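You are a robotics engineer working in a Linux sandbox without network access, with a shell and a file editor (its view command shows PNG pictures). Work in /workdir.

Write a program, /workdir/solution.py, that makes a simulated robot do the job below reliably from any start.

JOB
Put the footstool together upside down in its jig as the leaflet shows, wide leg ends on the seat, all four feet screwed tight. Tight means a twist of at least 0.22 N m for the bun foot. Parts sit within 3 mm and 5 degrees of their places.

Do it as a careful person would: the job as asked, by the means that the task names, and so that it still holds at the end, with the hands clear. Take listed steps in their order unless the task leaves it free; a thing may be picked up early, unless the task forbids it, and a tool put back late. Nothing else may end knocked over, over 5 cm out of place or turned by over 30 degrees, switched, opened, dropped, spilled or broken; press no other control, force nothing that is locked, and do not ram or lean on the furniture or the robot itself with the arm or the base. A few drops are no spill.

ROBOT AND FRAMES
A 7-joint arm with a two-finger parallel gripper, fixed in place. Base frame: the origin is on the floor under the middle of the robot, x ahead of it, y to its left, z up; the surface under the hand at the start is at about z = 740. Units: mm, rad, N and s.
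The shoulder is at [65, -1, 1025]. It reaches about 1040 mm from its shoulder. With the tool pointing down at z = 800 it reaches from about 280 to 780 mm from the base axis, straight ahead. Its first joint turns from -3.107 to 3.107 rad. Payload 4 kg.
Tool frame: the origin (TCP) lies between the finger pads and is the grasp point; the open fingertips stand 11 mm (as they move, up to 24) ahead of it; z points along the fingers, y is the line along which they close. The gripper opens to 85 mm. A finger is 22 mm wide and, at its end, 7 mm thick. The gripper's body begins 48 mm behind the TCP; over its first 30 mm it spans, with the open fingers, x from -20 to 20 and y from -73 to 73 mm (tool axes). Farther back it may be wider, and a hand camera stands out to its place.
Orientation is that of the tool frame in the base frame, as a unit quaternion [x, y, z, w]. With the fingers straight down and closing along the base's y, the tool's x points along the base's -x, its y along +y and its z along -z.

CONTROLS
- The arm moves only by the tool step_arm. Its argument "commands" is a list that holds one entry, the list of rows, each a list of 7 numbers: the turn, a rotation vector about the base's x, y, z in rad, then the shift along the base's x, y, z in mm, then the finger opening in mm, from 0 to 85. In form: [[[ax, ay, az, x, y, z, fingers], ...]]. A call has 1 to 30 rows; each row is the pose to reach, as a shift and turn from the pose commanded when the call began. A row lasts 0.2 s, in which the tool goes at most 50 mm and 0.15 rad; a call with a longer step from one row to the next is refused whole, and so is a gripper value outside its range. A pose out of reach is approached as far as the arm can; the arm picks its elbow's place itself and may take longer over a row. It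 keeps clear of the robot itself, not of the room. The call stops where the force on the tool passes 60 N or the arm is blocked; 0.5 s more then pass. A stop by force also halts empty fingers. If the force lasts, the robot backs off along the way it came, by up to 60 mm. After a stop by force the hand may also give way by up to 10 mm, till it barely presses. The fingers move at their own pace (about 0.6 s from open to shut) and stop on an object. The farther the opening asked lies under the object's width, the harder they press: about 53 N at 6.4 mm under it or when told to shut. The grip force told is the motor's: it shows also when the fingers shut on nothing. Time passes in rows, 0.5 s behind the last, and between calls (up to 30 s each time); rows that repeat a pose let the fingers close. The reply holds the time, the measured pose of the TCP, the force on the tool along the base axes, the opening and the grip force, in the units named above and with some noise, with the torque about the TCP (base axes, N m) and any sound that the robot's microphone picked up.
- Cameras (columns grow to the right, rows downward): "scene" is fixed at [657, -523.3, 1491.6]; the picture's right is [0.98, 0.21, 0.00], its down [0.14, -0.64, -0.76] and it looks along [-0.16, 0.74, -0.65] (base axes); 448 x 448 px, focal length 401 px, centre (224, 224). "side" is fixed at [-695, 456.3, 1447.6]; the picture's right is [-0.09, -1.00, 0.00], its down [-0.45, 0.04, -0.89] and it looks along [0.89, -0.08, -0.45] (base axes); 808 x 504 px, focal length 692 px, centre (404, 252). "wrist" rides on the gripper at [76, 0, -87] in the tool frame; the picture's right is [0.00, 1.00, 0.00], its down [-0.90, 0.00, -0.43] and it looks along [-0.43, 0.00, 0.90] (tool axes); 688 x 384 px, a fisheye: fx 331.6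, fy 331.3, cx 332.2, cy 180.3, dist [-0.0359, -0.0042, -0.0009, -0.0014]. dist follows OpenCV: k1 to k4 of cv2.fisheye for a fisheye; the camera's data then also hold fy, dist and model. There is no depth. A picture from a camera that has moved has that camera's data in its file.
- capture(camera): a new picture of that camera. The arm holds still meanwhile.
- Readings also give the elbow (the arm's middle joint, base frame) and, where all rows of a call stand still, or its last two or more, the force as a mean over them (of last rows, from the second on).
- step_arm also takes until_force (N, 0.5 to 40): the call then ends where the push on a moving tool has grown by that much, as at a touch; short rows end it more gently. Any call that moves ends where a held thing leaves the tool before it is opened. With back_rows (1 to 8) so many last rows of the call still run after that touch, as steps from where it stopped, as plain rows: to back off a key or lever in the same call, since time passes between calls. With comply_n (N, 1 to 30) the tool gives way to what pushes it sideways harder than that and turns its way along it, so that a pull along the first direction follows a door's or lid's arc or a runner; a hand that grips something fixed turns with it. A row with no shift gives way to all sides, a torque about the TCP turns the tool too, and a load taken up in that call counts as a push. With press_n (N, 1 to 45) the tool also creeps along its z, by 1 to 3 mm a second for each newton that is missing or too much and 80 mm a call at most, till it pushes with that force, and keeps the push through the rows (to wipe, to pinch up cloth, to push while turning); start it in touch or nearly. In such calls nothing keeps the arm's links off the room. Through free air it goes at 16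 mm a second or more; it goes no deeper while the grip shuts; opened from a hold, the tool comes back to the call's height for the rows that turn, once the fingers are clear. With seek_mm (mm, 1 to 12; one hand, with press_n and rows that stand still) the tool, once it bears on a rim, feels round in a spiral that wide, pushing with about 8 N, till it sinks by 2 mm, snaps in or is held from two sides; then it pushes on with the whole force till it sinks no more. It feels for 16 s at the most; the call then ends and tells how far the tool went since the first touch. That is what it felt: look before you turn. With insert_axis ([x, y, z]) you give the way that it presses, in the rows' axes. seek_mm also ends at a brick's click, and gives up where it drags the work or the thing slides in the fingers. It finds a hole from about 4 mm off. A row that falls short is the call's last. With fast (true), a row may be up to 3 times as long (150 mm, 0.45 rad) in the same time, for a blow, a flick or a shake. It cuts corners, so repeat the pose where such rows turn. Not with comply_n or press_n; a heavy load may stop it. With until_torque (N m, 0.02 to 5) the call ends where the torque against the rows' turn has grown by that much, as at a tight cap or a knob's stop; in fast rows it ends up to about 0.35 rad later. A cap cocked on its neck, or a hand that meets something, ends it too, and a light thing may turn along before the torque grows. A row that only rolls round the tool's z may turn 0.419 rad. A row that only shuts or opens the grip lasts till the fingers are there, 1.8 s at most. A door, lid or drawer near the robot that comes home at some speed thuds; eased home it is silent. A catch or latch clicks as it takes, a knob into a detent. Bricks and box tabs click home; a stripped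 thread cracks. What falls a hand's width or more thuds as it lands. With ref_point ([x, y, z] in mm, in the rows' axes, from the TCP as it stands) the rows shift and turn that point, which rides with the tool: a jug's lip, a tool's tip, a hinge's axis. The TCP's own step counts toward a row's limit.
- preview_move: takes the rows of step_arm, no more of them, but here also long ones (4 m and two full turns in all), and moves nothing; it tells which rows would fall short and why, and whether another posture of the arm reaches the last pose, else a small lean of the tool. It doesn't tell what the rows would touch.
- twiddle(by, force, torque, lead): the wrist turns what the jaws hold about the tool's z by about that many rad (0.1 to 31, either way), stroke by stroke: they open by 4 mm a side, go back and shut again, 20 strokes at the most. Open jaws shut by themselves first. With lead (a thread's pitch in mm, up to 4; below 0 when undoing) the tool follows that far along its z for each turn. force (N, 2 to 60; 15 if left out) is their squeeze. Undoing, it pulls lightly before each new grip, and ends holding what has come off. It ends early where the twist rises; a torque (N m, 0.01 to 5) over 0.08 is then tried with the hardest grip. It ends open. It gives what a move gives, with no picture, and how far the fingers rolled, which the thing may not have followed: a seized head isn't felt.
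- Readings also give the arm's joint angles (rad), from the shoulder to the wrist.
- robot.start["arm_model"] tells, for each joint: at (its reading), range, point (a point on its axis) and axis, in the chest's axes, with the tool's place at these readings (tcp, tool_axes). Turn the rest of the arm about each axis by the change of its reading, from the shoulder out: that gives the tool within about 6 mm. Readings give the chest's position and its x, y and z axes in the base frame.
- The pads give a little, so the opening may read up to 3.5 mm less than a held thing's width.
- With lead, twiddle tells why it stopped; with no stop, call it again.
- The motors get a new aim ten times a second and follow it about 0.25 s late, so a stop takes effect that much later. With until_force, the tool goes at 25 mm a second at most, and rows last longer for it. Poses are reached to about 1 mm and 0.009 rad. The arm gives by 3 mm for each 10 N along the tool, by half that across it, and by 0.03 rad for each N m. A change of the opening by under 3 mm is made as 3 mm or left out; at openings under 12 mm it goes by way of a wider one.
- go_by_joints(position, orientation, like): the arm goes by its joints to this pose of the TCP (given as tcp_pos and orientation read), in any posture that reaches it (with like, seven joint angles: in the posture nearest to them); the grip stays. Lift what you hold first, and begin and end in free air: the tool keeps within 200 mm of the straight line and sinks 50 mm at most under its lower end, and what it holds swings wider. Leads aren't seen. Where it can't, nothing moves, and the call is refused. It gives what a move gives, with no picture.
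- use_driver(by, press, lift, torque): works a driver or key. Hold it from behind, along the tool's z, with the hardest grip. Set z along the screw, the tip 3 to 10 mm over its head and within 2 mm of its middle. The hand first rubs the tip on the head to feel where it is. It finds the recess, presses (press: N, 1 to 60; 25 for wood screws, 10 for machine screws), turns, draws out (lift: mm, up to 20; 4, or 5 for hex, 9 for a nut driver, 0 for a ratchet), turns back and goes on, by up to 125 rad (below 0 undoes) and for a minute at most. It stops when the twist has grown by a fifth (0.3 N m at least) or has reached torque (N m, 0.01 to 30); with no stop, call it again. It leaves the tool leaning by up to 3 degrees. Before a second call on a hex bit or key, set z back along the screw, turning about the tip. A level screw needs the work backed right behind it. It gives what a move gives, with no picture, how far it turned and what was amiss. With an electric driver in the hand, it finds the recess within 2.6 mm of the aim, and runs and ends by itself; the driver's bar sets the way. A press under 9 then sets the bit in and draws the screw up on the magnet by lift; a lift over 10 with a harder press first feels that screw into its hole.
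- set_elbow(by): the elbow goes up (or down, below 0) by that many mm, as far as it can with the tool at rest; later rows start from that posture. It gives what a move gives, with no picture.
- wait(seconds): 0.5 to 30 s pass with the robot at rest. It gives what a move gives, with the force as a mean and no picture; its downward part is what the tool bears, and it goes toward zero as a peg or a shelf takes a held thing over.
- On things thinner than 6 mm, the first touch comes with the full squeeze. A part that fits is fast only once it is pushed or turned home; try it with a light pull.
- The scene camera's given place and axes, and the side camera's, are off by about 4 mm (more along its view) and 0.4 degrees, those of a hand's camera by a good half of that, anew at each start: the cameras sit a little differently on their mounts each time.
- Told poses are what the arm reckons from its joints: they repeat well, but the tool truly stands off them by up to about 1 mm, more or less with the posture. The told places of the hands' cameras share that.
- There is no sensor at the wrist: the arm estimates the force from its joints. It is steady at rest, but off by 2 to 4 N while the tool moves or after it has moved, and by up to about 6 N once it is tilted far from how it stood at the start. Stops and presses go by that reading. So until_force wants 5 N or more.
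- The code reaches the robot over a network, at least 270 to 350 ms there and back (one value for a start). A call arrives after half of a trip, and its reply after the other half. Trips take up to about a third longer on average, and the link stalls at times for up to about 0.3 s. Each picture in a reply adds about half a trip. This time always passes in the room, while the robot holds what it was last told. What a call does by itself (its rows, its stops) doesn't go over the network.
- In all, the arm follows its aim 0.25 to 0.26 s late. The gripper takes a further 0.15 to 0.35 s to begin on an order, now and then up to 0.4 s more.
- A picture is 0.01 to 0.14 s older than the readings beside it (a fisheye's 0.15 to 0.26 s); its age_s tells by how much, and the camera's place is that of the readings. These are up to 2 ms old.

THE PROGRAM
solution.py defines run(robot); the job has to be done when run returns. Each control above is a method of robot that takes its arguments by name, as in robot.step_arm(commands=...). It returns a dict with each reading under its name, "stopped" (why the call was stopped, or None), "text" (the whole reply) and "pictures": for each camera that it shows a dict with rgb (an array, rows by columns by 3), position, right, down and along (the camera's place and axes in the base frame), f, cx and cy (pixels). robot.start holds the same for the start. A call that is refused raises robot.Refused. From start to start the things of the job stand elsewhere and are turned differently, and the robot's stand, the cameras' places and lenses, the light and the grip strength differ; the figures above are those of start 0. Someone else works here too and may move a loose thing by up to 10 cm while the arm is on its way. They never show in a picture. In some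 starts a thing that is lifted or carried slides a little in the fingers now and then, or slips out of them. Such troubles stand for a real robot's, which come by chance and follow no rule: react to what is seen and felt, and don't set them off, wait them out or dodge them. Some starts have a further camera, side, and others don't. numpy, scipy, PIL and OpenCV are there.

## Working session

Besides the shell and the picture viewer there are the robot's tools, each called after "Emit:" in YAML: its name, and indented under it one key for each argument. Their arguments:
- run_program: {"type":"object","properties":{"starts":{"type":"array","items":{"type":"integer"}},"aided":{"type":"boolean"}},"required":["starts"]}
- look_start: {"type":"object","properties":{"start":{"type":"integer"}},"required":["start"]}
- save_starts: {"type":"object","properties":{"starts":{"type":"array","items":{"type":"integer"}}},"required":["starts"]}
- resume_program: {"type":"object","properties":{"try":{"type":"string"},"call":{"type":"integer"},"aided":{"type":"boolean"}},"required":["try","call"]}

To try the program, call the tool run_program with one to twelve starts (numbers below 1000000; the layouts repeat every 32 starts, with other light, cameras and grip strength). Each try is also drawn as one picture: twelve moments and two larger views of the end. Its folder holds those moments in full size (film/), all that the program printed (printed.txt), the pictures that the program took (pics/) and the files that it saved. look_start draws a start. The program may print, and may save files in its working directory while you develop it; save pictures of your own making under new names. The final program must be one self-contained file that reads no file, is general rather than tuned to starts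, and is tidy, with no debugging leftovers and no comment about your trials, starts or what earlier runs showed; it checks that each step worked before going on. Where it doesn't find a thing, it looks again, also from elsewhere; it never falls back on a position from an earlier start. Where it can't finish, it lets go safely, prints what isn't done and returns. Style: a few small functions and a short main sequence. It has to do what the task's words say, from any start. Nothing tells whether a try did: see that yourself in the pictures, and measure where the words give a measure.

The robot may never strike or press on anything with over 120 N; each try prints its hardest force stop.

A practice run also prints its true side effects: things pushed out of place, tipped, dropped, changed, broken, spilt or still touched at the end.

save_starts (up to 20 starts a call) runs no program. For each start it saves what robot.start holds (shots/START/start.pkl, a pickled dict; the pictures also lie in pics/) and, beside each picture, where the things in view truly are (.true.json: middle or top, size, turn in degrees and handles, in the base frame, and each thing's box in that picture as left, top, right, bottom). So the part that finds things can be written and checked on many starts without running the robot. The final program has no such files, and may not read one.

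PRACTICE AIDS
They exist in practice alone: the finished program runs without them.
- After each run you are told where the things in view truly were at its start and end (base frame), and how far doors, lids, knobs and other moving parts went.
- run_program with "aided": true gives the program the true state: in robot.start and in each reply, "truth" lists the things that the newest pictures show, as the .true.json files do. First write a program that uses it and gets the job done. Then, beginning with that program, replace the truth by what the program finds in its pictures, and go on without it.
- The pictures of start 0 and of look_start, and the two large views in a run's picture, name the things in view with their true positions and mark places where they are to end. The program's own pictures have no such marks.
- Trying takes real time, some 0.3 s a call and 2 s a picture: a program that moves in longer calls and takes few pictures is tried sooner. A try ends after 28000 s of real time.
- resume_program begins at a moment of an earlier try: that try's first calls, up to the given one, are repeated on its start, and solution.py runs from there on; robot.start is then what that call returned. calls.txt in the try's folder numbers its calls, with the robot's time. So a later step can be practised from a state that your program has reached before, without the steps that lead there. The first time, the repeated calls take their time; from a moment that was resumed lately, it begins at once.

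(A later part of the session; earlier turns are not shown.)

```bash
cd /workdir && cat src/b_find.py
```

```text
# ---------------------------------------------------------------- finding things

Part = namedtuple("Part", "shape pose quality notch")
LOOSE = (6, 6, 6, 0.25, 0.25, 0.25)


def surface(seat, points):
    """Height of the seat, the jig's board or the table under these points."""
    x, y = np.moveaxis(within(seat, points)[..., :2], -1, 0)
    on_seat = np.maximum(abs(x), abs(y)) < 116
    on_board = (abs(x + 30) < 181) & (abs(y) < 441)
    return seat[2, 3] - np.where(on_seat, 0, np.where(on_board, 56, 68))


def rough_seat(view, height):
    """The seat's pose to a few cm: a green rim round grey cloth, with the board beside it. None if unseen."""
    x, y = np.meshgrid(np.arange(-300, 1300, 4.0), np.arange(-1000, 1000, 4.0))
    pixels = view.project(np.dstack([x, y, 0 * x + height]))
    green, grey = sample(view.tones, pixels)[..., GREEN], sample(view.grey, pixels)
    cells, best = lattice(np.arange(-144, 145, 4), np.arange(-144, 145, 4), [0]), (0.2, None)
    for yaw in np.radians(np.arange(0, 90, 3)):
        beyond = np.maximum(abs(within(frame(turn=yaw * UP), cells)[:, :2]) - 85, 0)
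        out = np.linalg.norm(beyond, axis=1).reshape(73, 73)
        rim, inside, cloth = (cv2.filter2D(image, -1, area / area.sum()) for image, area in (
            (green, abs(out - 26) < 5), (green, abs(out - 8) < 7), (grey, out < 15)))
        score = np.maximum(rim - inside, 0) * cloth
        k = score.argmax()
        if score.flat[k] > best[0]:
            best = score.flat[k], frame((x.flat[k], y.flat[k], height), yaw * UP)
    if best[1] is None:
        return None
    board = lattice(span(-200, 140, 10), span(-430, 430, 10), [-56])
    poses = [best[1] @ frame(turn=k * np.pi / 2 * UP) for k in range(4)]
    return max((pose for pose in poses if pose[:2, 0] @ pose[:2, 3] >= 0),
               key=lambda pose: sample(view.board, view.project(carry(pose, board))[None]).mean())


def attitudes(shape):
    """The ways a part can rest, as poses over a point of the surface."""
    if shape is STRETCHER:
        return [frame(8 * UP, yaw * UP) for yaw in np.arange(36) * np.pi / 36]
    tilts = ([(0, 55, 1), (np.pi, 55, 1), (0.9, 44, 16), (1.63, 19, 20), (2.2, 44, 16)] if shape is LEG else
             [(0, 14, 1), (np.pi, 14, 1), (0.35, 18, 6), (0.75, 21, 10), (1.57, 21, 10)])
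    return [frame(height * UP, k * 2 * np.pi / count * UP) @ frame(turn=(0, tilt, 0))
            for tilt, height, count in tilts for k in range(count)]


def likely_poses(shape, view, seat, spots):
    """Resting poses over these spots whose outline has wood inside and none outside."""
    wood = view.wood()
    spots = np.column_stack([spots[:, :2], surface(seat, spots)])
    probes = level(np.arange(4) * np.pi / 2)[:, None] * (16 if shape is FOOT else 9)
    found, wooden = [], {}
    for rest in attitudes(shape):
        height = rest[2, 3]
        if height not in wooden:
            wooden[height] = spots[(sample(wood, view.project(spots + probes + height * UP)) > 0.3).sum(0) >= 2]
        cells = np.floor(wooden[height][:, :2] / 70) @ (1, 1000)
        for cell in np.unique(cells):
            places = wooden[height][cells == cell]
            points, outward, tones = outline(shape, frame(places.mean(0)) @ rest, view)
            weights = np.cumsum(rarity(outward) * (tones == WOOD))
            chosen = np.searchsorted(weights, np.arange(0.5, 36) / 36 * weights[-1])
            inner, outer = (sample(wood, view.project(places[:, None] + carry(
                rest, points[chosen] + side * outward[chosen])), np.nan) for side in (-3.5, 3.5))
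            score = np.nan_to_num(inner - outer, nan=0.15).mean(1)
            found += [(score[k], frame(places[k]) @ rest) for k in np.argsort(-score)[:4] if score[k] > 0.3]
    kept = []
    for score, pose in sorted(found, key=lambda item: -item[0]):
        near = [(best, other) for best, other in kept if np.linalg.norm(other[:3, 3] - pose[:3, 3]) < 25]
        alike = [other for _, other in near if abs(other[2, 2] - pose[2, 2]) < 0.02]
        if all(score > best - 0.25 for best, _ in near) and len(alike) < 2 and all(
                abs(other[:3, :3] - pose[:3, :3]).max() > 0.05 for other in alike):
            kept.append((score, pose))
    return [pose for _, pose in kept[:40]]


def likeness(shape, pose, view):
    """From 0 to 1: is the outline filled with wood, and is a foot's felt grey?"""
    eye = within(pose, view.eye[:3, 3])
    front = shape.skin[(unit(eye - shape.skin[:, :3]) * shape.skin[:, 3:]).sum(1) > 0.4]
    wood = sample(view.wood(), view.project(carry(pose, front[:, :3] - 1.5 * front[:, 3:]))[None], np.nan)
    score = np.nansum(wood) / max(np.isfinite(wood).sum(), 1)
    if shape is FOOT:
        felt = view.project(carry(pose, 6 * level(np.arange(8) * np.pi / 4) + 14 * UP))[None]
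        red, green, blue = np.log(np.median(sample(view.rgb, felt)[0], 0) + 8)
        shown = unit(eye - 14 * UP)[2] > 0.25 and sample(view.hidden, felt, 1).mean() < 0.5
        score *= np.clip(1.6 - np.hypot(red - green - 0.03, blue - green + 0.06) / 0.09, 0, 1) if shown else 0.8
    return score


def notch_shown(pose, view):
    """The sharpest change of brightness across the middle of a stretcher's upper face."""
    x, y = np.meshgrid(span(-20, 20, 1), span(-7, 7, 2))
    light = np.log(sample(view.rgb, view.project(carry(pose, np.dstack([x, y, 0 * x + 8])))).mean((0, 2)) + 8)
    return abs(light[4:] - light[:-4]).max()


def squared(shape, pose):
    """The pose with a slight tilt taken out, and for a round part with its y axis level."""
    along, side, axis, place = pose[:3].T
    if shape is STRETCHER:
        along = along * (1, 1, abs(along[2]) > 0.07)
        axis = np.cross(along, side * (1, 1, abs(side[2]) > 0.35))
        side = np.cross(axis, along)
    elif abs(axis[2]) > np.cos(0.1):
        axis, side = np.sign(axis[2]) * UP, np.cross(UP, place - SHOULDER)
    else:
        side = np.cross(UP, axis)
    pose = frame(place)
    pose[:3, :3] = unit(np.array([np.cross(side, axis), side, axis])).T
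    return pose


def rested(shape, pose, view, seat):
    """The pose, slid along the line of sight till the part rests on a surface, and how likely that is."""
    skin, sight = carry(pose, shape.skin[:, :3]), pose[:3, 3] - view.eye[:3, 3]
    under = surface(seat, skin + 5 * level(np.arange(4) * np.pi / 2)[:, None])
    drop = min((skin[:, 2] - under).min(1), key=abs)
    borne = skin[:, 2].min() < seat[2, 3] - 30 or abs(within(seat, pose[:3, 3])[:2]).max() < 108
    likely = np.clip(1.7 - abs(drop) / (8 + np.linalg.norm(sight) / 50), 0, 1) * borne
    return frame(-drop * sight / sight[2] * (abs(drop) < 9)) @ pose, likely


def refit(shape, guess, view, seat):
    """The loose part that lies about at this pose."""
    pose, quality, _ = fit(shape, guess, [view], LOOSE)
    resting, likely = rested(shape, squared(shape, pose), view, seat)
    quality *= likely * likeness(shape, pose, view) if quality > 0.3 else 0
    return Part(shape, resting, quality, shape is STRETCHER and notch_shown(pose, view) > 0.4)


def find_parts(view, seat, centre, radius, known):
    """All loose parts that a picture shows within a radius of a place; known ones are tried as well."""
    spots = lattice(span(-245, 400, 5), span(-505, 600, 5), [-56])
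    spots = carry(seat, spots[(spots[:, 0] < 200) | (abs(spots[:, 1] + 10) > 210)])
    spots = spots[(unit(view.eye[:3, 3] - spots)[:, 2] > 0.6) & (np.linalg.norm((spots - centre)[:, :2], axis=1) < radius)]
    parts, taken = [], np.zeros_like(view.hidden)
    fits = [refit(shape, pose, view, seat) for shape in (LEG, STRETCHER, FOOT) if len(spots)
            for pose in likely_poses(shape, view, seat, spots)]
    fits += [refit(part.shape, part.pose, view, seat) for part in known]
    for part in sorted(fits, key=lambda part: (0.35 - part.quality) * np.ptp(part.shape.skin[:, :3]) ** 0.45):
        area = np.zeros_like(taken)
        pixels = view.project(carry(part.pose, part.shape.bulk)).round().astype(np.int32)
        cv2.fillConvexPoly(area, cv2.convexHull(pixels), 1)
        if part.quality > 0.55 and (area * taken).sum() < 0.4 * area.sum():
            parts.append(part)
            taken = np.maximum(taken, area)
    return parts
```

```bash
cd /workdir && cat src/c_move.py
```

```text
# ---------------------------------------------------------------- the hand and its reach

SHOULDER = np.array([60.0, 0.0, 1025.0])
UPPER_ARM, FOREARM, HAND = 421.0, 314.0, 309.5
DOWNWARD = frame(turn=(np.pi, 0, 0))
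CAMERA = frame((75.8, 0, -86.6), (0, -0.4445, 0)) @ frame(turn=np.pi / 2 * UP)


def hand_boxes(opening):
    """Low and high corners of boxes round the fingers, gripper, camera and wrist, in tool axes."""
    half, tip = opening / 2, 24 - 13 * (opening / 85) ** 2.5
    finger = np.array([((-11, half, tip - 14), (11, half + 8, tip)),
                       ((-11, half, tip - 40), (11, half + 13, tip - 14)),
                       ((-14, half, tip - 60), (14, half + 27, tip - 40)),
                       ((-19, half / 2, -85), (19, 52 + half / 2, tip - 60))])
    body = [((-36, -42, -150), (36, 42, -72)), ((-20, -30, -72), (20, 30, -48)),
            ((40, -22, -125), (100, 22, -72)), ((40, -45, -185), (80, 45, -145)), ((-47, -47, -310), (47, 47, -150))]
    return np.sort(np.vstack([finger, finger * (1, -1, 1), body]), axis=1)


def box_points(boxes):
    """Corners and middles of boxes, one array of points for each box."""
    return boxes[:, :1] + lattice(*[(0, 0.5, 1)] * 3) * np.diff(boxes, axis=1)


def gap(tool, boxes, points):
    """Least distance between boxes that ride with the tool and fixed points."""
    local = within(tool, points)
    local = local[((local > boxes.min((0, 1)) - 40) & (local < boxes.max((0, 1)) + 40)).all(1), None]
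    outside = np.maximum(np.maximum(boxes[:, 0] - local, local - boxes[:, 1]), 0)
    return np.sqrt((outside ** 2).sum(2).min(initial=1600))


def headroom(tool, boxes, seat):
    """Least height of boxes that ride with the tool over what lies under them."""
    points = carry(tool, box_points(boxes))
    return (points[..., 2] - surface(seat, points)).min()


def heading(place):
    return np.arctan2(place[..., 1] - SHOULDER[1], place[..., 0] - SHOULDER[0])


def how_far(place):
    return np.linalg.norm((place - SHOULDER)[..., :2], axis=-1)


def lean(tool):
    return np.arccos(np.clip(-tool[..., 2, 2], -1, 1))


def roll(tool):
    """How far the hand is turned about the upright from having its camera on the far side."""
    return wrap(np.arctan2(tool[..., 0, 1], -tool[..., 1, 1]) - heading(tool[..., :3, 3]))


def too_far(tool, margin=0):
    """Would the arm, with its elbow up, be overstretched or its wrist bent too much?"""
    wrist = tool[..., :3, 3] - HAND * tool[..., :3, 2] - SHOULDER
    length = np.linalg.norm(wrist, axis=-1)
    slope = np.arcsin(wrist[..., 2] / length) - np.arccos(np.clip(
        (length ** 2 + FOREARM ** 2 - UPPER_ARM ** 2) / (2 * length * FOREARM), -1, 1))
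    forearm = unit(unit(wrist * (1, 1, 0)) + np.tan(np.maximum(slope, -1.5))[..., None] * UP)
    bend = np.arccos((forearm * tool[..., :3, 2]).sum(-1))
    return (length > UPPER_ARM + FOREARM - 6 - margin) | (bend > 2.02 - margin / 100)


def reaches(tool, margin=4):
    wrist = tool[..., :3, 3] - HAND * tool[..., :3, 2]
    return ~too_far(tool, margin) & (how_far(wrist) > 225 + margin) & (abs(roll(tool)) < 2.7)


def to_polar(tool):
    """Radius, heading and height of the tool, its roll, and its lean about the outward and the left axis."""
    angle = heading(tool[:3, 3])
    local = frame(turn=-angle * UP) @ tool
    swing = unit(np.cross(-UP, local[:3, 2])) * lean(tool)
    ahead = within(frame(turn=swing), local[:3, 0])
    return np.array([how_far(tool[:3, 3]), angle, tool[2, 3], np.arctan2(ahead[1], ahead[0]), *swing[:2]])


def from_polar(distance, angle, height, spin=0, sideways=0, inward=0):
    place = SHOULDER * (1, 1, 0) + distance * level(angle) + height * UP
    return frame(place, angle * UP) @ frame(turn=(sideways, inward, 0)) @ frame(turn=spin * UP) @ DOWNWARD


def drawn_in(tool):
    """The pose, moved towards the robot till the arm reaches it."""
    step = frame(-2 * level(heading(tool[:3, 3])))
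    while too_far(tool) and how_far(tool[:3, 3]) > 300:
        tool = step @ tool
    return tool


def straight(start, end, step):
    count = int(max(np.divide(apart(start, end), (step, 0.14)))) + 1
    return [between(start, end, k / count) for k in range(1, count + 1)]


def arc(start, end, step=47.0):
    """Poses on a way that swings round the robot, a row's length apart."""
    first, last = to_polar(start), to_polar(end)
    count = 1
    while True:
        way = [drawn_in(from_polar(*(first + (last - first) * k / count))) for k in range(1, count + 1)]
        longest = max(max(np.divide(apart(a, b), (step, 0.14))) for a, b in zip([start] + way, way))
        if longest <= 1 or count > 150:
            return way
        count = max(count + 1, int(count * longest))


def viewpoint(target, distance, spin=0.0):
    """A pose from which the camera looks down on a place."""
    sight = CAMERA[:3, 3] + distance * np.array([-np.sin(0.3), 0, np.cos(0.3)])
    for outward in np.arange(0.15, 1.2, 0.05):
        tool = from_polar(0, heading(target), 0, spin, 0, -outward)
        tool[:3, 3] = target - tool[:3, :3] @ sight
        if not too_far(tool, 8):
            break
    return frame(max(0, 240 + HAND * np.sin(outward) - how_far(tool[:3, 3])) * level(heading(target))) @ tool


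# ---------------------------------------------------------------- moving

Held = namedtuple("Held", "shape grip width")


class Upset(Exception):
    """A move went wrong: the hand met something, fell short or lost its part."""


class Arm:
    """Moves the hand; aim is the pose last commanded, and pose the one last read."""

    def __init__(self, robot):
        self.robot, self.opening, self.held, self.bias = robot, 85.0, None, np.zeros(3)
        self.note(robot.start)

    def note(self, reply, aim=None):
        self.reply, self.width, self.stopped = reply, reply["gripper_width"], reply["stopped"] or ""
        self.pose = frame(reply["tcp_pos"] + self.bias, Rotation.from_quat(reply["orientation"]).as_rotvec())
        self.aim = self.pose if aim is None or self.stopped else aim
        if self.held and (self.width < self.held.width - 8 or "left the tool" in self.stopped):
            self.held = None
            raise Upset("the part slipped out")

    def still_at(self, tool):
        """Compares the last reading with a picture's pose, and learns the small offset between the two."""
        drift, self.pose = (tool - self.pose)[:3, 3], tool
        still = np.linalg.norm(drift) < 1.6
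        self.bias = self.bias + 0.2 * drift * still
        return still

    def send(self, way, **options):
        rows = [[*turn_between(self.aim, pose), *(pose - self.aim)[:3, 3], self.opening] for pose in way]
        self.note(self.robot.step_arm(commands=[np.array(rows).tolist()], **options), way[-1])
        if self.stopped and not options:
            raise Upset(self.stopped)

    def settle(self):
        """Lets the arm swing out, and makes up for what it then lacks."""
        goal = self.aim
        for _ in range(5):
            if close(goal, self.pose, 1.8, 0.04) or not close(goal, self.pose, 30, 0.14):
                break
            before = self.pose
            self.send([goal])
            if close(before, self.pose, 0.8):
                self.aim = self.pose
        arrived = close(goal, self.pose, 6, 0.1)
        self.aim = between(self.aim, self.pose, 0.3 if arrived else 1)
        if not arrived:
            raise Upset("the arm fell short")

    def follow(self, way):
        for first in range(0, len(way), 30):
            self.send(way[first:first + 30])
            self.settle()

    def line(self, goal):
        self.follow(straight(self.aim, goal, 47))

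    def feel(self, goal):
        """Goes gently to a pose, or till something is in the way; returns how far it stayed short."""
        short = np.inf
        for _ in range(6):
            self.send(straight(self.aim, goal, 5)[:30], until_force=7)
            before, short = short, apart(self.pose, goal)[0]
            if not self.stopped or short > before - 1.5 or short < 1:
                break
        return short

    def seek(self):
        """Feels round for the hole, pressing down lightly."""
        self.send([self.aim] * 2, press_n=8, seek_mm=4, insert_axis=[0, 0, -1])
        self.aim = self.pose

    def fingers(self, opening):
        self.opening = opening
        self.send([self.aim])

    def let_go(self):
        held, self.held = self.held, None
        self.fingers(held.width + 20 if held else 60)

    def spin(self, wrist, place, openings, **options):
        """Rolls the wrist joint to an angle, with one opening on the way and one at the end; returns the roll asked."""
        angle, shift = self.reply["joint angles"][6] - wrist, place - self.aim[:3, 3]
        rows = [[*(share * angle * self.aim[:3, 2]), *(share * shift), openings[0]]
                for share in span(0, 1, 0.4 / max(abs(angle), 0.4))]
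        self.opening = openings[1]
        reply = self.robot.step_arm(commands=[np.array(rows + [rows[-1][:6] + [self.opening]]).tolist()], **options)
        self.note(reply, frame(shift) @ self.aim @ frame(turn=angle * UP))
        self.aim = between(self.aim, self.pose, 0.3 if close(self.aim, self.pose, 4, 0.1) else 1)
        return angle
```

```bash
cd /workdir && cat src/d_bench.py
```

```text
# ---------------------------------------------------------------- the bench as the robot knows it

class Bench:
    """The arm, the seat, the parts placed on it and the loose ones last seen."""

    def __init__(self, robot):
        self.robot, self.arm = robot, Arm(robot)
        self.seat, self.mount, self.white = None, np.eye(4), 1.0
        self.placed, self.loose, self.leaflet = [], [], np.zeros((0, 3))

    def look(self, hide_placed=True):
        """A wrist picture, with the fingers and the assembled parts left out."""
        for _ in range(3):
            view = View(self.robot.capture(camera="wrist")["pictures"]["wrist"], self.mount, self.white)
            view.tool = view.told @ np.linalg.inv(CAMERA)
            if self.arm.still_at(view.tool):
                break
        for points in box_points(hand_boxes(self.arm.width)[:10]):
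            view.hide(carry(view.tool, points))
        for shape, goal in self.placed if hide_placed else []:
            view.hide(carry(self.seat @ goal, shape.bulk))
        if len(self.leaflet):
            self.carve(view)
        return view

    def carve(self, view):
        """Frees the room kept for the leaflet wherever the picture sees through it to the table."""
        through = np.float32(view.table | (cv2.blur(view.tones[..., WOOD], (5, 5)) > 0.95)) * (1 - view.hidden)
        self.leaflet = self.leaflet[sample(through, view.project(self.leaflet)[None])[0] < 0.9]

    def look_round(self, centre, reach):
        """Looks for loose parts near a place and brings the list of them up to date."""
        view = self.look()
        near = [part for part in self.loose if np.linalg.norm((part.pose[:3, 3] - centre)[:2]) < reach]
        found = find_parts(view, self.seat, centre, reach, near)

        def outdated(part):
            place = part.pose[:3, 3]
            in_sight = unit(view.eye[:3, 3] - place)[2] > 0.7 and not sample(view.hidden, view.project([[place]]), 1).any()
            return (in_sight and any(part is other for other in near)
                    or any(close(part.pose, other.pose, 30) for other in found))
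        self.loose = found + [part for part in self.loose if not outdated(part)]
        return found

    def forget(self, part):
        self.loose = [other for other in self.loose if not close(other.pose, part.pose, 20)]

    def obstacles(self):
        return np.vstack([carry(self.seat, JIG), self.leaflet,
                          *[carry(self.seat @ goal, shape.bulk) for shape, goal in self.placed],
                          *[carry(part.pose, part.shape.bulk) for part in self.loose]])

    def boxes(self):
        """The hand's boxes, and one round the part in it."""
        boxes, held = hand_boxes(self.arm.width), self.arm.held
        if held is None:
            return boxes
        points = within(held.grip, held.shape.bulk)
        return np.vstack([boxes, [[points.min(0), points.max(0)]]])

    def travel(self, goal):
        """Goes up, across and down again, just high enough to clear everything."""
        start, boxes, obstacles = self.arm.aim, self.boxes(), self.obstacles()
        lowest = self.seat[2, 3] + (-50 if close(start, goal, 40) else 70)
        for height in np.arange(min(start[2, 3], goal[2, 3]), 1150, 20):
            up, down = (drawn_in(raised(pose, max(height - pose[2, 3], 0))) for pose in (start, goal))
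            if all(carry(pose, box_points(boxes))[..., 2].min() > lowest and gap(pose, boxes, obstacles) > 18
                   for pose in [up, down] + arc(up, down, 20)):
                break
        else:
            up, down = (drawn_in(raised(pose, max(1150 - pose[2, 3], 0))) for pose in (start, goal))
        way = []
        for first, last in ((start, up), (up, down), (down, goal)):
            if not close(first, last, 0.5, 0.002):
                way += way[-1:] + arc(first, last)
        self.arm.follow(way)

    def check_grip(self, view):
        """Measures how the held part sits in the fingers; False if the picture doesn't show it."""
        held = self.arm.held
        slack = (3, 0.2, 4, 0.03, 0.15, 0.01 * (held.shape is STRETCHER), 0.7, 0, 0)
        best = (None, 0)
        for slide, swing in ((0, 0), (7, 0), (0, 0.15), (0, -0.15), (0, 0.35), (0, -0.35)):
            guess = view.tool @ frame(slide * UP, (0, swing, 0)) @ np.linalg.inv(held.grip)
            best = max(best, fit(held.shape, guess, [view], slack)[:2], key=lambda result: result[1])
            if best[1] > 0.6:
                break
        if best[1] > 0.35:
            self.arm.held = held._replace(grip=np.linalg.inv(best[0]) @ view.tool)
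            view.hide(carry(best[0], held.shape.bulk))
        return best[1] > 0.35

    def check_seat(self, view):
        """Follows the seat, which has some play in its jig."""
        seat, quality, _ = fit(SEAT, self.seat, [view], (2, 2, 0, 0, 0, 0.015))
        if quality > 0.5:
            self.seat = seat


def seat_guesses(bench):
    """Rough poses of the seat: from the first pictures, then from new ones with the arm elsewhere."""
    pictures = list(bench.robot.start["pictures"].values())
    for angle in (0.0, 0.9, -0.9, 1.6, -1.6, None):
        for picture in pictures:
            guess = rough_seat(View(picture), SEAT_HEIGHT)
            if guess is not None:
                yield guess
        if angle is not None:
            go_high(bench.arm, from_polar(480, angle, 1130, inward=-0.3))
            pictures = [bench.robot.capture(camera=name)["pictures"][name] for name in ("scene", "wrist")]


def go_high(arm, goal):
    """Moves well above the table into a posture with the elbow up."""
    arm.line(drawn_in(raised(arm.aim, max(0, 1100 - arm.aim[2, 3]))))
    try:
        arm.note(arm.robot.go_by_joints(
            position=goal[:3, 3].tolist(), orientation=Rotation.from_matrix(goal[:3, :3]).as_quat().tolist(),
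            like=[-float(heading(goal[:3, 3])), 0.3, 0, 1.3, 0, 1.5, 0]))
    except arm.robot.Refused:
        arm.follow(arc(arm.aim, goal))


def find_seat(bench):
    """Finds the seat, then measures it together with the camera's mount and colour cast."""
    for guess in seat_guesses(bench):
        distance, angle = how_far(guess[:3, 3]), heading(guess[:3, 3])
        go_high(bench.arm, from_polar(min(distance, 530), angle, 1110))
        views = [bench.look()]
        seat, quality, _ = fit(SEAT, guess, views, (15, 15, 0, 0, 0, 0.1), (24, 16, 10, 6, 3, 1))
        if quality > 0.5:
            break
    else:
        return False
    bench.seat = seat
    for high, spin in ((1, -2.1), (0, -2.1), (0, 0), (0, 2.1), (1, 2.1)):
        bench.travel(from_polar(min(distance, 530 if high else 630), angle, 1110 if high else 1000, spin))
        views.append(bench.look())
    bench.seat, quality, bench.mount = fit(SEAT, seat, views, (10, 10, 0, 0, 0, 0.1, 3, 3, 4, 0.005, 0.005, 0.005))
    cloth = carry(bench.seat, lattice(span(-60, 60, 10), span(-60, 60, 10), [0]))
    colours = np.vstack([sample(view.rgb, view.project(cloth)[None])[0] for view in views]) + 1
    bench.white = np.median(colours / colours.mean(1, keepdims=True), 0)
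    leaflet = lattice((178, 200, 222, 244), span(-250, 310, 18), span(-60, 200, 18))
    bench.leaflet = carry(bench.seat, leaflet + np.outer(leaflet[:, 2] + 68, (0.35, 0, 0)))
    for view in views:
        bench.carve(view)
    return quality > 0.5


# ---------------------------------------------------------------- choosing how to hold a part

# Where the pads meet a part (its x and z), how far that is ahead of the TCP, the width there, and a cost.
HOLDS = {LEG: [(0, 45, 4, 29.6, 0), (0, 45, 13, 29.6, 0.05), (0, 45, 17, 29.6, 0.15),
               (0, -6, 12, 39.4, 0.8), (0, -46, 10, 37, 0.5)],
         FOOT: [(0, 1, 11, 41.6, 0), (0, 3, 13, 41.6, 0.05), (0, 4, 15, 41.6, 0.15), (0, -2, 14, 41.4, 0.3)],
         STRETCHER: [(45, 0, 17.5, 26, 0), (45, 1.5, 18.5, 26, 0.05), (45, 2.5, 20, 26, 0.15)]}
Grasp = namedtuple("Grasp", "tool opening held")


def spins(shape):
    """The turns about its z that leave a part looking the same."""
    count = 2 if shape is STRETCHER else 24
    return np.array([frame(turn=2 * np.pi * k / count * UP) for k in range(count)])


def pitch_of(grip):
    """How far the fingers point from along the part's axis towards the camera's side."""
    return np.arctan2(grip[0, 2], -grip[2, 2])


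def way_up(tool):
    """The steepest direction in which the pads slide along what is between them."""
    return unit(UP - tool[:3, 1] * tool[2, 1])


def rise_for(shape, goal):
    """How far over its goal a part is when it just meets the tips of the rods."""
    return ROD_TIP - goal[2, 3] - shape.skin[:, 2].min()


def plan_placing(bench, held, goal, obstacles, margin=1):
    """The goal, turned about its axis so that the hand can bring the part there; None if it can't."""
    if not -0.35 < pitch_of(held.grip) < 0.65 or held.grip[2, 3] < 0:
        return None
    goals = goal @ spins(held.shape)
    tools = bench.seat @ goals @ held.grip
    fits = reaches(tools, margin) & reaches(raised(tools, rise_for(held.shape, goal) + 14), margin)
    for k in np.argsort(abs(roll(tools))):
        if fits[k] and gap(tools[k], hand_boxes(held.width + 20), obstacles) > 3:
            return goals[k]
    return None


def plan_grasp(bench, part, goal):
    """The handiest grasp of a loose part that is clear of everything; None if there is none."""
    pitches = np.arange(0, 4) * 0.15 if part.shape is STRETCHER else np.arange(-17, 18) * 0.15
    options = [(Held(part.shape, frame((x, 0, z), (0, -pitch, 0)) @ DOWNWARD @ frame(-depth * UP), width),
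                cost + (pitch - 0.04) ** 2) for x, z, depth, width, cost in HOLDS[part.shape] for pitch in pitches]
    tools = part.pose @ spins(part.shape) @ np.array([held.grip for held, _ in options])[:, None]
    costs = (np.array([cost for _, cost in options])[:, None] + lean(tools) ** 2 + 2 * tools[..., 2, 1] ** 2
             + 0.04 * roll(tools) ** 2 + 0.05 * wrap(roll(tools) - roll(bench.arm.aim)) ** 2)
    costs[~(reaches(tools) & reaches(raised(tools, 30), 0)) | (lean(tools) > 1.05)] = np.inf
    obstacles, placing, best = bench.obstacles(), {}, (np.inf, None)
    for k, turn in zip(*np.unravel_index(np.argsort(costs, axis=None)[:1200], costs.shape)):
        if costs[k, turn] >= best[0]:
            break
        held, tool = options[k][0], tools[k, turn]
        if k not in placing:
            end = plan_placing(bench, held, goal, obstacles, 10)
            placing[k] = 1 if end is None else 0.06 * roll(bench.seat @ end @ held.grip) ** 2
        for spare, cost in ((24, 0), (13, 0.3)):
            cost += costs[k, turn] + placing[k]
            if cost < best[0]:
                room = room_for(tool, held.width, held.width + spare, bench.seat, obstacles)
                cost += 0.08 * max(8 - room, 0) if room > 3 else np.inf
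                best = min(best, (cost, Grasp(tool, held.width + spare, held)), key=lambda item: item[0])
    return best[1]


def room_for(tool, width, opening, seat, obstacles):
    """The least gap that the open hand has on its way down to a pose; zero if it can't shut there."""
    boxes = hand_boxes(opening)
    room = 40 * (min(headroom(tool, boxes, seat), headroom(tool, hand_boxes(width), seat)) > 1.2)
    for height in (0, 15, 35, 60, 90):
        if room > 3:
            room = min(room, gap(frame(height * way_up(tool)) @ tool, boxes, obstacles))
    return room


def plan_parking(bench, avoid):
    """A tool pose that sets the held part down on a free patch of the board, upright if the hand can."""
    held, obstacles = bench.arm.held, np.vstack([bench.obstacles(), *avoid])
    spots = carry(bench.seat, lattice(span(-150, 90, 40), np.r_[span(-385, -185, 40), span(190, 390, 40)], [-56]))
    tilts = {FOOT: (0, 0.2, -0.2, 0.4, -0.4, 1.57, -1.57), LEG: (0, 1.63, -1.63), STRETCHER: (0,)}[held.shape]
    rests = [frame(turn=(0, tilt, 0)) for tilt in tilts]
    rests = np.array([raised(rest, -carry(rest, held.shape.skin[:, :3])[:, 2].min()) for rest in rests])
    poses = np.array([frame(spot) for spot in spots])[:, None, None] @ spins(FOOT)[::2, None] @ rests
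    tools, places = poses @ held.grip, poses[..., :3, 3]
    outward = (poses[..., :3, 2] * level(heading(places))).sum(-1)
    costs = (lean(tools) ** 2 + 0.04 * roll(tools) ** 2 + ((how_far(places) - 500) / 250) ** 2
             + np.linalg.norm(places - bench.arm.pose[:3, 3], axis=-1) / 800
             + np.where(np.abs(tilts) > 1, 3 + 0.5 * outward, 8 * np.square(tilts)))
    costs[~reaches(tools) | (lean(tools) > 1.15)] = np.inf
    boxes = np.vstack([hand_boxes(held.width + 20), bench.boxes()[-1:]])
    for k in np.argsort(costs, axis=None)[:min(np.isfinite(costs).sum(), 2000)]:
        tool = tools.reshape(-1, 4, 4)[k]
        if headroom(tool, boxes[:-1], bench.seat) > 1.2 and all(
                gap(raised(tool, height), boxes, obstacles) > 22 for height in (0, 40, 90)):
            return tool
    return None


# ---------------------------------------------------------------- fetching parts

# Places to look at for loose parts, in the seat's frame.
LOOKOUTS = [(0, 300), (-10, -230), (-20, -380), (-140, -300), (130, -390), (-130, 280), (170, 300),
            (0, 0), (0, 480), (-150, 0), (150, 0), (280, -380), (280, 420)]


def search(bench, shape, notch, near):
    """Yields loose parts of a kind: those seen before, then those seen from one lookout after another."""
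    def ranked(parts):
        return sorted((part for part in parts if part.shape is shape), key=lambda part: (
            part.notch != notch, surface(bench.seat, part.pose[:3, 3]) < SEAT_HEIGHT - 1,
            (part.pose[2, 2] < 0.95) - part.quality + how_far(part.pose[:3, 3]) / 1000))

    yield from ranked(part for part in bench.loose if part.quality > 0.7)
    lookouts = sorted(LOOKOUTS, key=lambda place: np.linalg.norm(np.subtract(place, near)))
    for place, spin in [*product(lookouts, [0]), *product(lookouts[:9], [1.4])]:
        target = carry(bench.seat, (*place, -56))
        bench.travel(viewpoint(target, 400, spin))
        yield from ranked(bench.look_round(target, 330))


def pick(bench, part, goal, notch):
    """Takes a loose part, looking at it again on the way down; False if it isn't there or can't be taken."""
    grasp = plan_grasp(bench, part, goal)
    for _ in range(4):
        place = part.pose[:3, 3]
        hover = drawn_in(frame(100 * way_up(grasp.tool)) @ grasp.tool) if grasp else viewpoint(place, 240)
        bench.travel(hover)
        found = [other for other in bench.look_round(place, 150) if other.shape is part.shape and other.notch == notch]
        if not found:
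            return False
        part = min(found, key=lambda other: apart(other.pose, part.pose)[0])
        grasp, before = plan_grasp(bench, part, goal), grasp
        if grasp is None:
            return False
        if before and close(before.tool, grasp.tool, 15, 0.3) and close_in(bench, part, grasp):
            return True
    return False


def close_in(bench, part, grasp):
    """Goes down round a part while it stays where it was, and grips it; False leaves the hand open."""
    arm, tool = bench.arm, grasp.tool
    arm.opening = grasp.opening
    tips = carry(tool, box_points(hand_boxes(grasp.opening)))[..., 2].min()
    above = carry(part.pose, part.shape.bulk)[:, 2].max() - tips + 12
    arm.line(drawn_in(frame(min(above, 100) * way_up(tool)) @ tool))
    for last in (False, True):
        seen, quality, _ = fit(part.shape, part.pose, [bench.look()], (3, 3, 1, 0.03, 0.03, 0.03 * (part.shape is STRETCHER)))
        shift = seen[:3, 3] - part.pose[:3, 3]
        if quality < 0.35 or np.linalg.norm(shift) > 6 or not last and arm.feel(frame(shift * (1, 1, 0)) @ tool) > 3:
            arm.line(drawn_in(frame(30 * way_up(tool)) @ arm.aim))
            return False
    arm.fingers(0)
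    if abs(arm.width - grasp.held.width) > 4:
        arm.fingers(grasp.opening)
        return False
    arm.held = grasp.held
    bench.forget(part)
    bench.check_grip(bench.look())
    return True


def park(bench):
    """Sets the held part down on a free patch of the board; False if there is none."""
    arm, avoid = bench.arm, []
    for _ in range(4):
        tool = plan_parking(bench, avoid)
        if tool is None:
            break
        bench.travel(drawn_in(raised(tool, 35)))
        arm.feel(raised(tool, -5))
        shape, pose = arm.held.shape, arm.pose @ np.linalg.inv(arm.held.grip)
        if arm.pose[2, 3] < tool[2, 3] + 7:
            arm.let_go()
            if pose[2, 2] > 0.8 and shape is not STRETCHER:
                pose = frame(pose[:3, 3])
            bench.loose.append(Part(shape, squared(shape, pose), 1, False))
            return True
        avoid.append(carry(pose, shape.bulk))
    return False


def recover(bench):
    """Takes the hand up out of the way, open unless it still holds its part; all loose parts are then in doubt."""
    arm = bench.arm
    bench.loose = [part._replace(quality=0) for part in bench.loose]
    with suppress(Upset):
        if arm.held is None:
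            arm.fingers(min(arm.width + 20, 85))
    high = from_polar(np.clip(how_far(arm.pose[:3, 3]), 350, 530), heading(arm.pose[:3, 3]), 1110)
    with suppress(Upset):
        bench.travel(high)
    with suppress(Upset):
        go_high(arm, high)
        if arm.held is None:
            arm.fingers(70)


# ---------------------------------------------------------------- assembling

PITCH, THREAD = 1.25, 5.0


def onto_rods(bench, goal):
    """Brings the held part over its rods and lowers it till they are in its holes."""
    arm, shape = bench.arm, bench.arm.held.shape
    rise = rise_for(shape, goal)
    holes = lattice([-110.3, 110.3] if shape is STRETCHER else [0], [0], [shape.skin[:, 2].min()])
    offsets = [0 * UP, 0 * UP, *1.6 * level(np.arange(6) * 2.1 + np.repeat([0, 1.05], 3)), *3 * level(np.arange(6) * 1.05)]

    def over(height, offset=0 * UP):
        return frame(offset + (rise + height) * UP) @ bench.seat @ goal @ arm.held.grip

    bench.travel(over(14))
    for offset in offsets:
        for _ in range(3):
            view = bench.look()
            if not bench.check_grip(view):
                return False
            bench.check_seat(view)
            if too_far(over(10), -3):
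                return False
            if close(arm.pose, over(12), 5, 0.04):
                break
            arm.line(over(12))
        arm.line(over(4.5, offset))
        arm.aim = between(arm.aim, arm.pose, 0.6)
        if arm.feel(over(-11, offset)) > 6 and shape is FOOT:
            arm.seek()
        bench.check_grip(bench.look())
        sunk = within(bench.seat, carry(arm.pose @ np.linalg.inv(arm.held.grip), holes))
        if (sunk[:, 2] < ROD_TIP - 4.5).all() and (abs(abs(sunk[:, :2]) - ROD) < 5).all():
            return True
        arm.line(drawn_in(raised(arm.aim, 4 + max(ROD_TIP + 8 - sunk[:, 2].min(), 0))))
    return False


def slide_home(bench, goal):
    """Lowers the part along its rods, wiggling it where it catches, and lets go; True if it went all the way."""
    arm = bench.arm
    height = (bench.seat @ goal @ arm.held.grip)[2, 3]
    for wiggle in (0, 1, 2, 1.5):
        if arm.pose[2, 3] < height + 4.5:
            break
        if wiggle:
            pressed = raised(arm.aim, -3)
            arm.send([frame(wiggle * level(k * np.pi / 3)) @ pressed for k in range(7)] + [pressed])
        arm.feel(raised(arm.aim, height - 1.5 - arm.aim[2, 3]))
    arm.let_go()
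    return arm.pose[2, 3] < height + 4.5


def seen_at(bench, shape, goal):
    """Looks from above whether a part sits at its goal."""
    pose, here = bench.seat @ goal, bench.arm.aim
    lifted = raised(here, pose[2, 3] + shape.skin[:, 2].max() + 65 - here[2, 3])
    above = np.linalg.norm((here - pose)[:2, 3]) < 60
    for tool in (drawn_in(lifted) if above else viewpoint(pose[:3, 3], 240), viewpoint(pose[:3, 3], 260, 1.2)):
        with suppress(Upset):
            bench.travel(tool)
        slack = (2, 2, 3, 0.02, 0.02, 0.01 * (shape is STRETCHER))
        seen, quality, _ = fit(shape, pose, [bench.look(hide_placed=False)], slack)
        if quality > 0.4 and close(seen, pose, 3, 0.08):
            return True
    return False


def install(bench, shape, goal, near, notch=False):
    """Fetches a part and puts it at its goal, given in the seat's frame; False if that fails."""
    arm = bench.arm
    for _ in range(12):
        try:
            if not (arm.held or any(pick(bench, part, goal, notch) for part in search(bench, shape, notch, near))):
                return False
            turned_goal = plan_placing(bench, arm.held, goal, bench.obstacles())
            if turned_goal is None or not onto_rods(bench, turned_goal):
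                if park(bench):
                    continue
                return False
            felt_home = slide_home(bench, turned_goal)
        except Upset:
            lost_at_goal = not arm.held and np.linalg.norm((arm.pose - bench.seat @ goal)[:2, 3]) < 70
            recover(bench)
            felt_home, near = False, (0, 0)
            if not lost_at_goal:
                continue
        bench.placed.append((shape, goal))
        if seen_at(bench, shape, goal) or felt_home:
            return True
        bench.placed.pop()
    return False


def screw(bench, goal):
    """Runs a foot down its thread with a light grip, then tightens it with the hardest; True when it is tight."""
    arm, centre, rolled = bench.arm, (bench.seat @ goal)[:3, 3], 0
    for outward in np.arange(0, 0.5, 0.01):
        tool = from_polar(0, heading(centre), 0, 0, 0, -outward)
        tool[:3, 3] = centre - 14 * tool[:3, 2]
        if not too_far(tool):
            break

    def place(turn):
        return tool[:3, 3] - min(turn * PITCH / 2 / np.pi, THREAD) * UP

    arm.opening = 60
    bench.travel(tool)
    for _ in range(7):
        arm.spin(2.9, place(rolled), (52, 39.5))
        rolled += arm.spin(-2.9, place(rolled + 5), (39.5, 39.5), until_torque=0.5)
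        if rolled * PITCH / 2 / np.pi > THREAD - 0.2:
            break
    for torque in (0.45, 0.45, 0.4, 0.35, 0.3):
        arm.note(bench.robot.twiddle(by=4, force=25, torque=torque, lead=PITCH))
        tight = "rose to the torque" in arm.stopped
        if tight:
            break
    arm.spin(0, arm.aim[:3, 3], (60, 60))
    return tight and seen_at(bench, FOOT, raised(goal, -THREAD))


def fasten(bench, goal):
    for _ in range(3):
        try:
            if screw(bench, goal):
                return True
        except Upset:
            recover(bench)
    return False


def assemble(bench):
    """Does the leaflet's steps in their order; returns the step that failed, or None."""
    if not find_seat(bench):
        return "finding the seat"
    rods = lattice((ROD, -ROD), (-ROD, ROD))
    for rod in rods:
        if not install(bench, LEG, frame((*rod, 55)), (0, 300)):
            return "setting the legs on their rods"
    for notch_up, angle in ((True, -np.pi / 4), (False, np.pi / 4)):
        if not install(bench, STRETCHER, frame(118 * UP, angle * UP), (-10, -230), notch_up):
            return "laying the stretchers on the legs"
    for rod in rods:
        if not (install(bench, FOOT, frame((*rod, 145)), (-20, -380)) and fasten(bench, frame((*rod, 145)))):
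            return "screwing on the feet"
    return None


def run(robot):
    bench = Bench(robot)
    try:
        failed = assemble(bench)
    except (Upset, robot.Refused) as trouble:
        failed = f"the step under way ({trouble})"
    if bench.seat is not None:
        with suppress(Upset, robot.Refused):
            if bench.arm.held:
                park(bench)
            recover(bench)
    print(f"Not done: {failed}, and what follows it." if failed else "The footstool is assembled and its feet are tight.")
```

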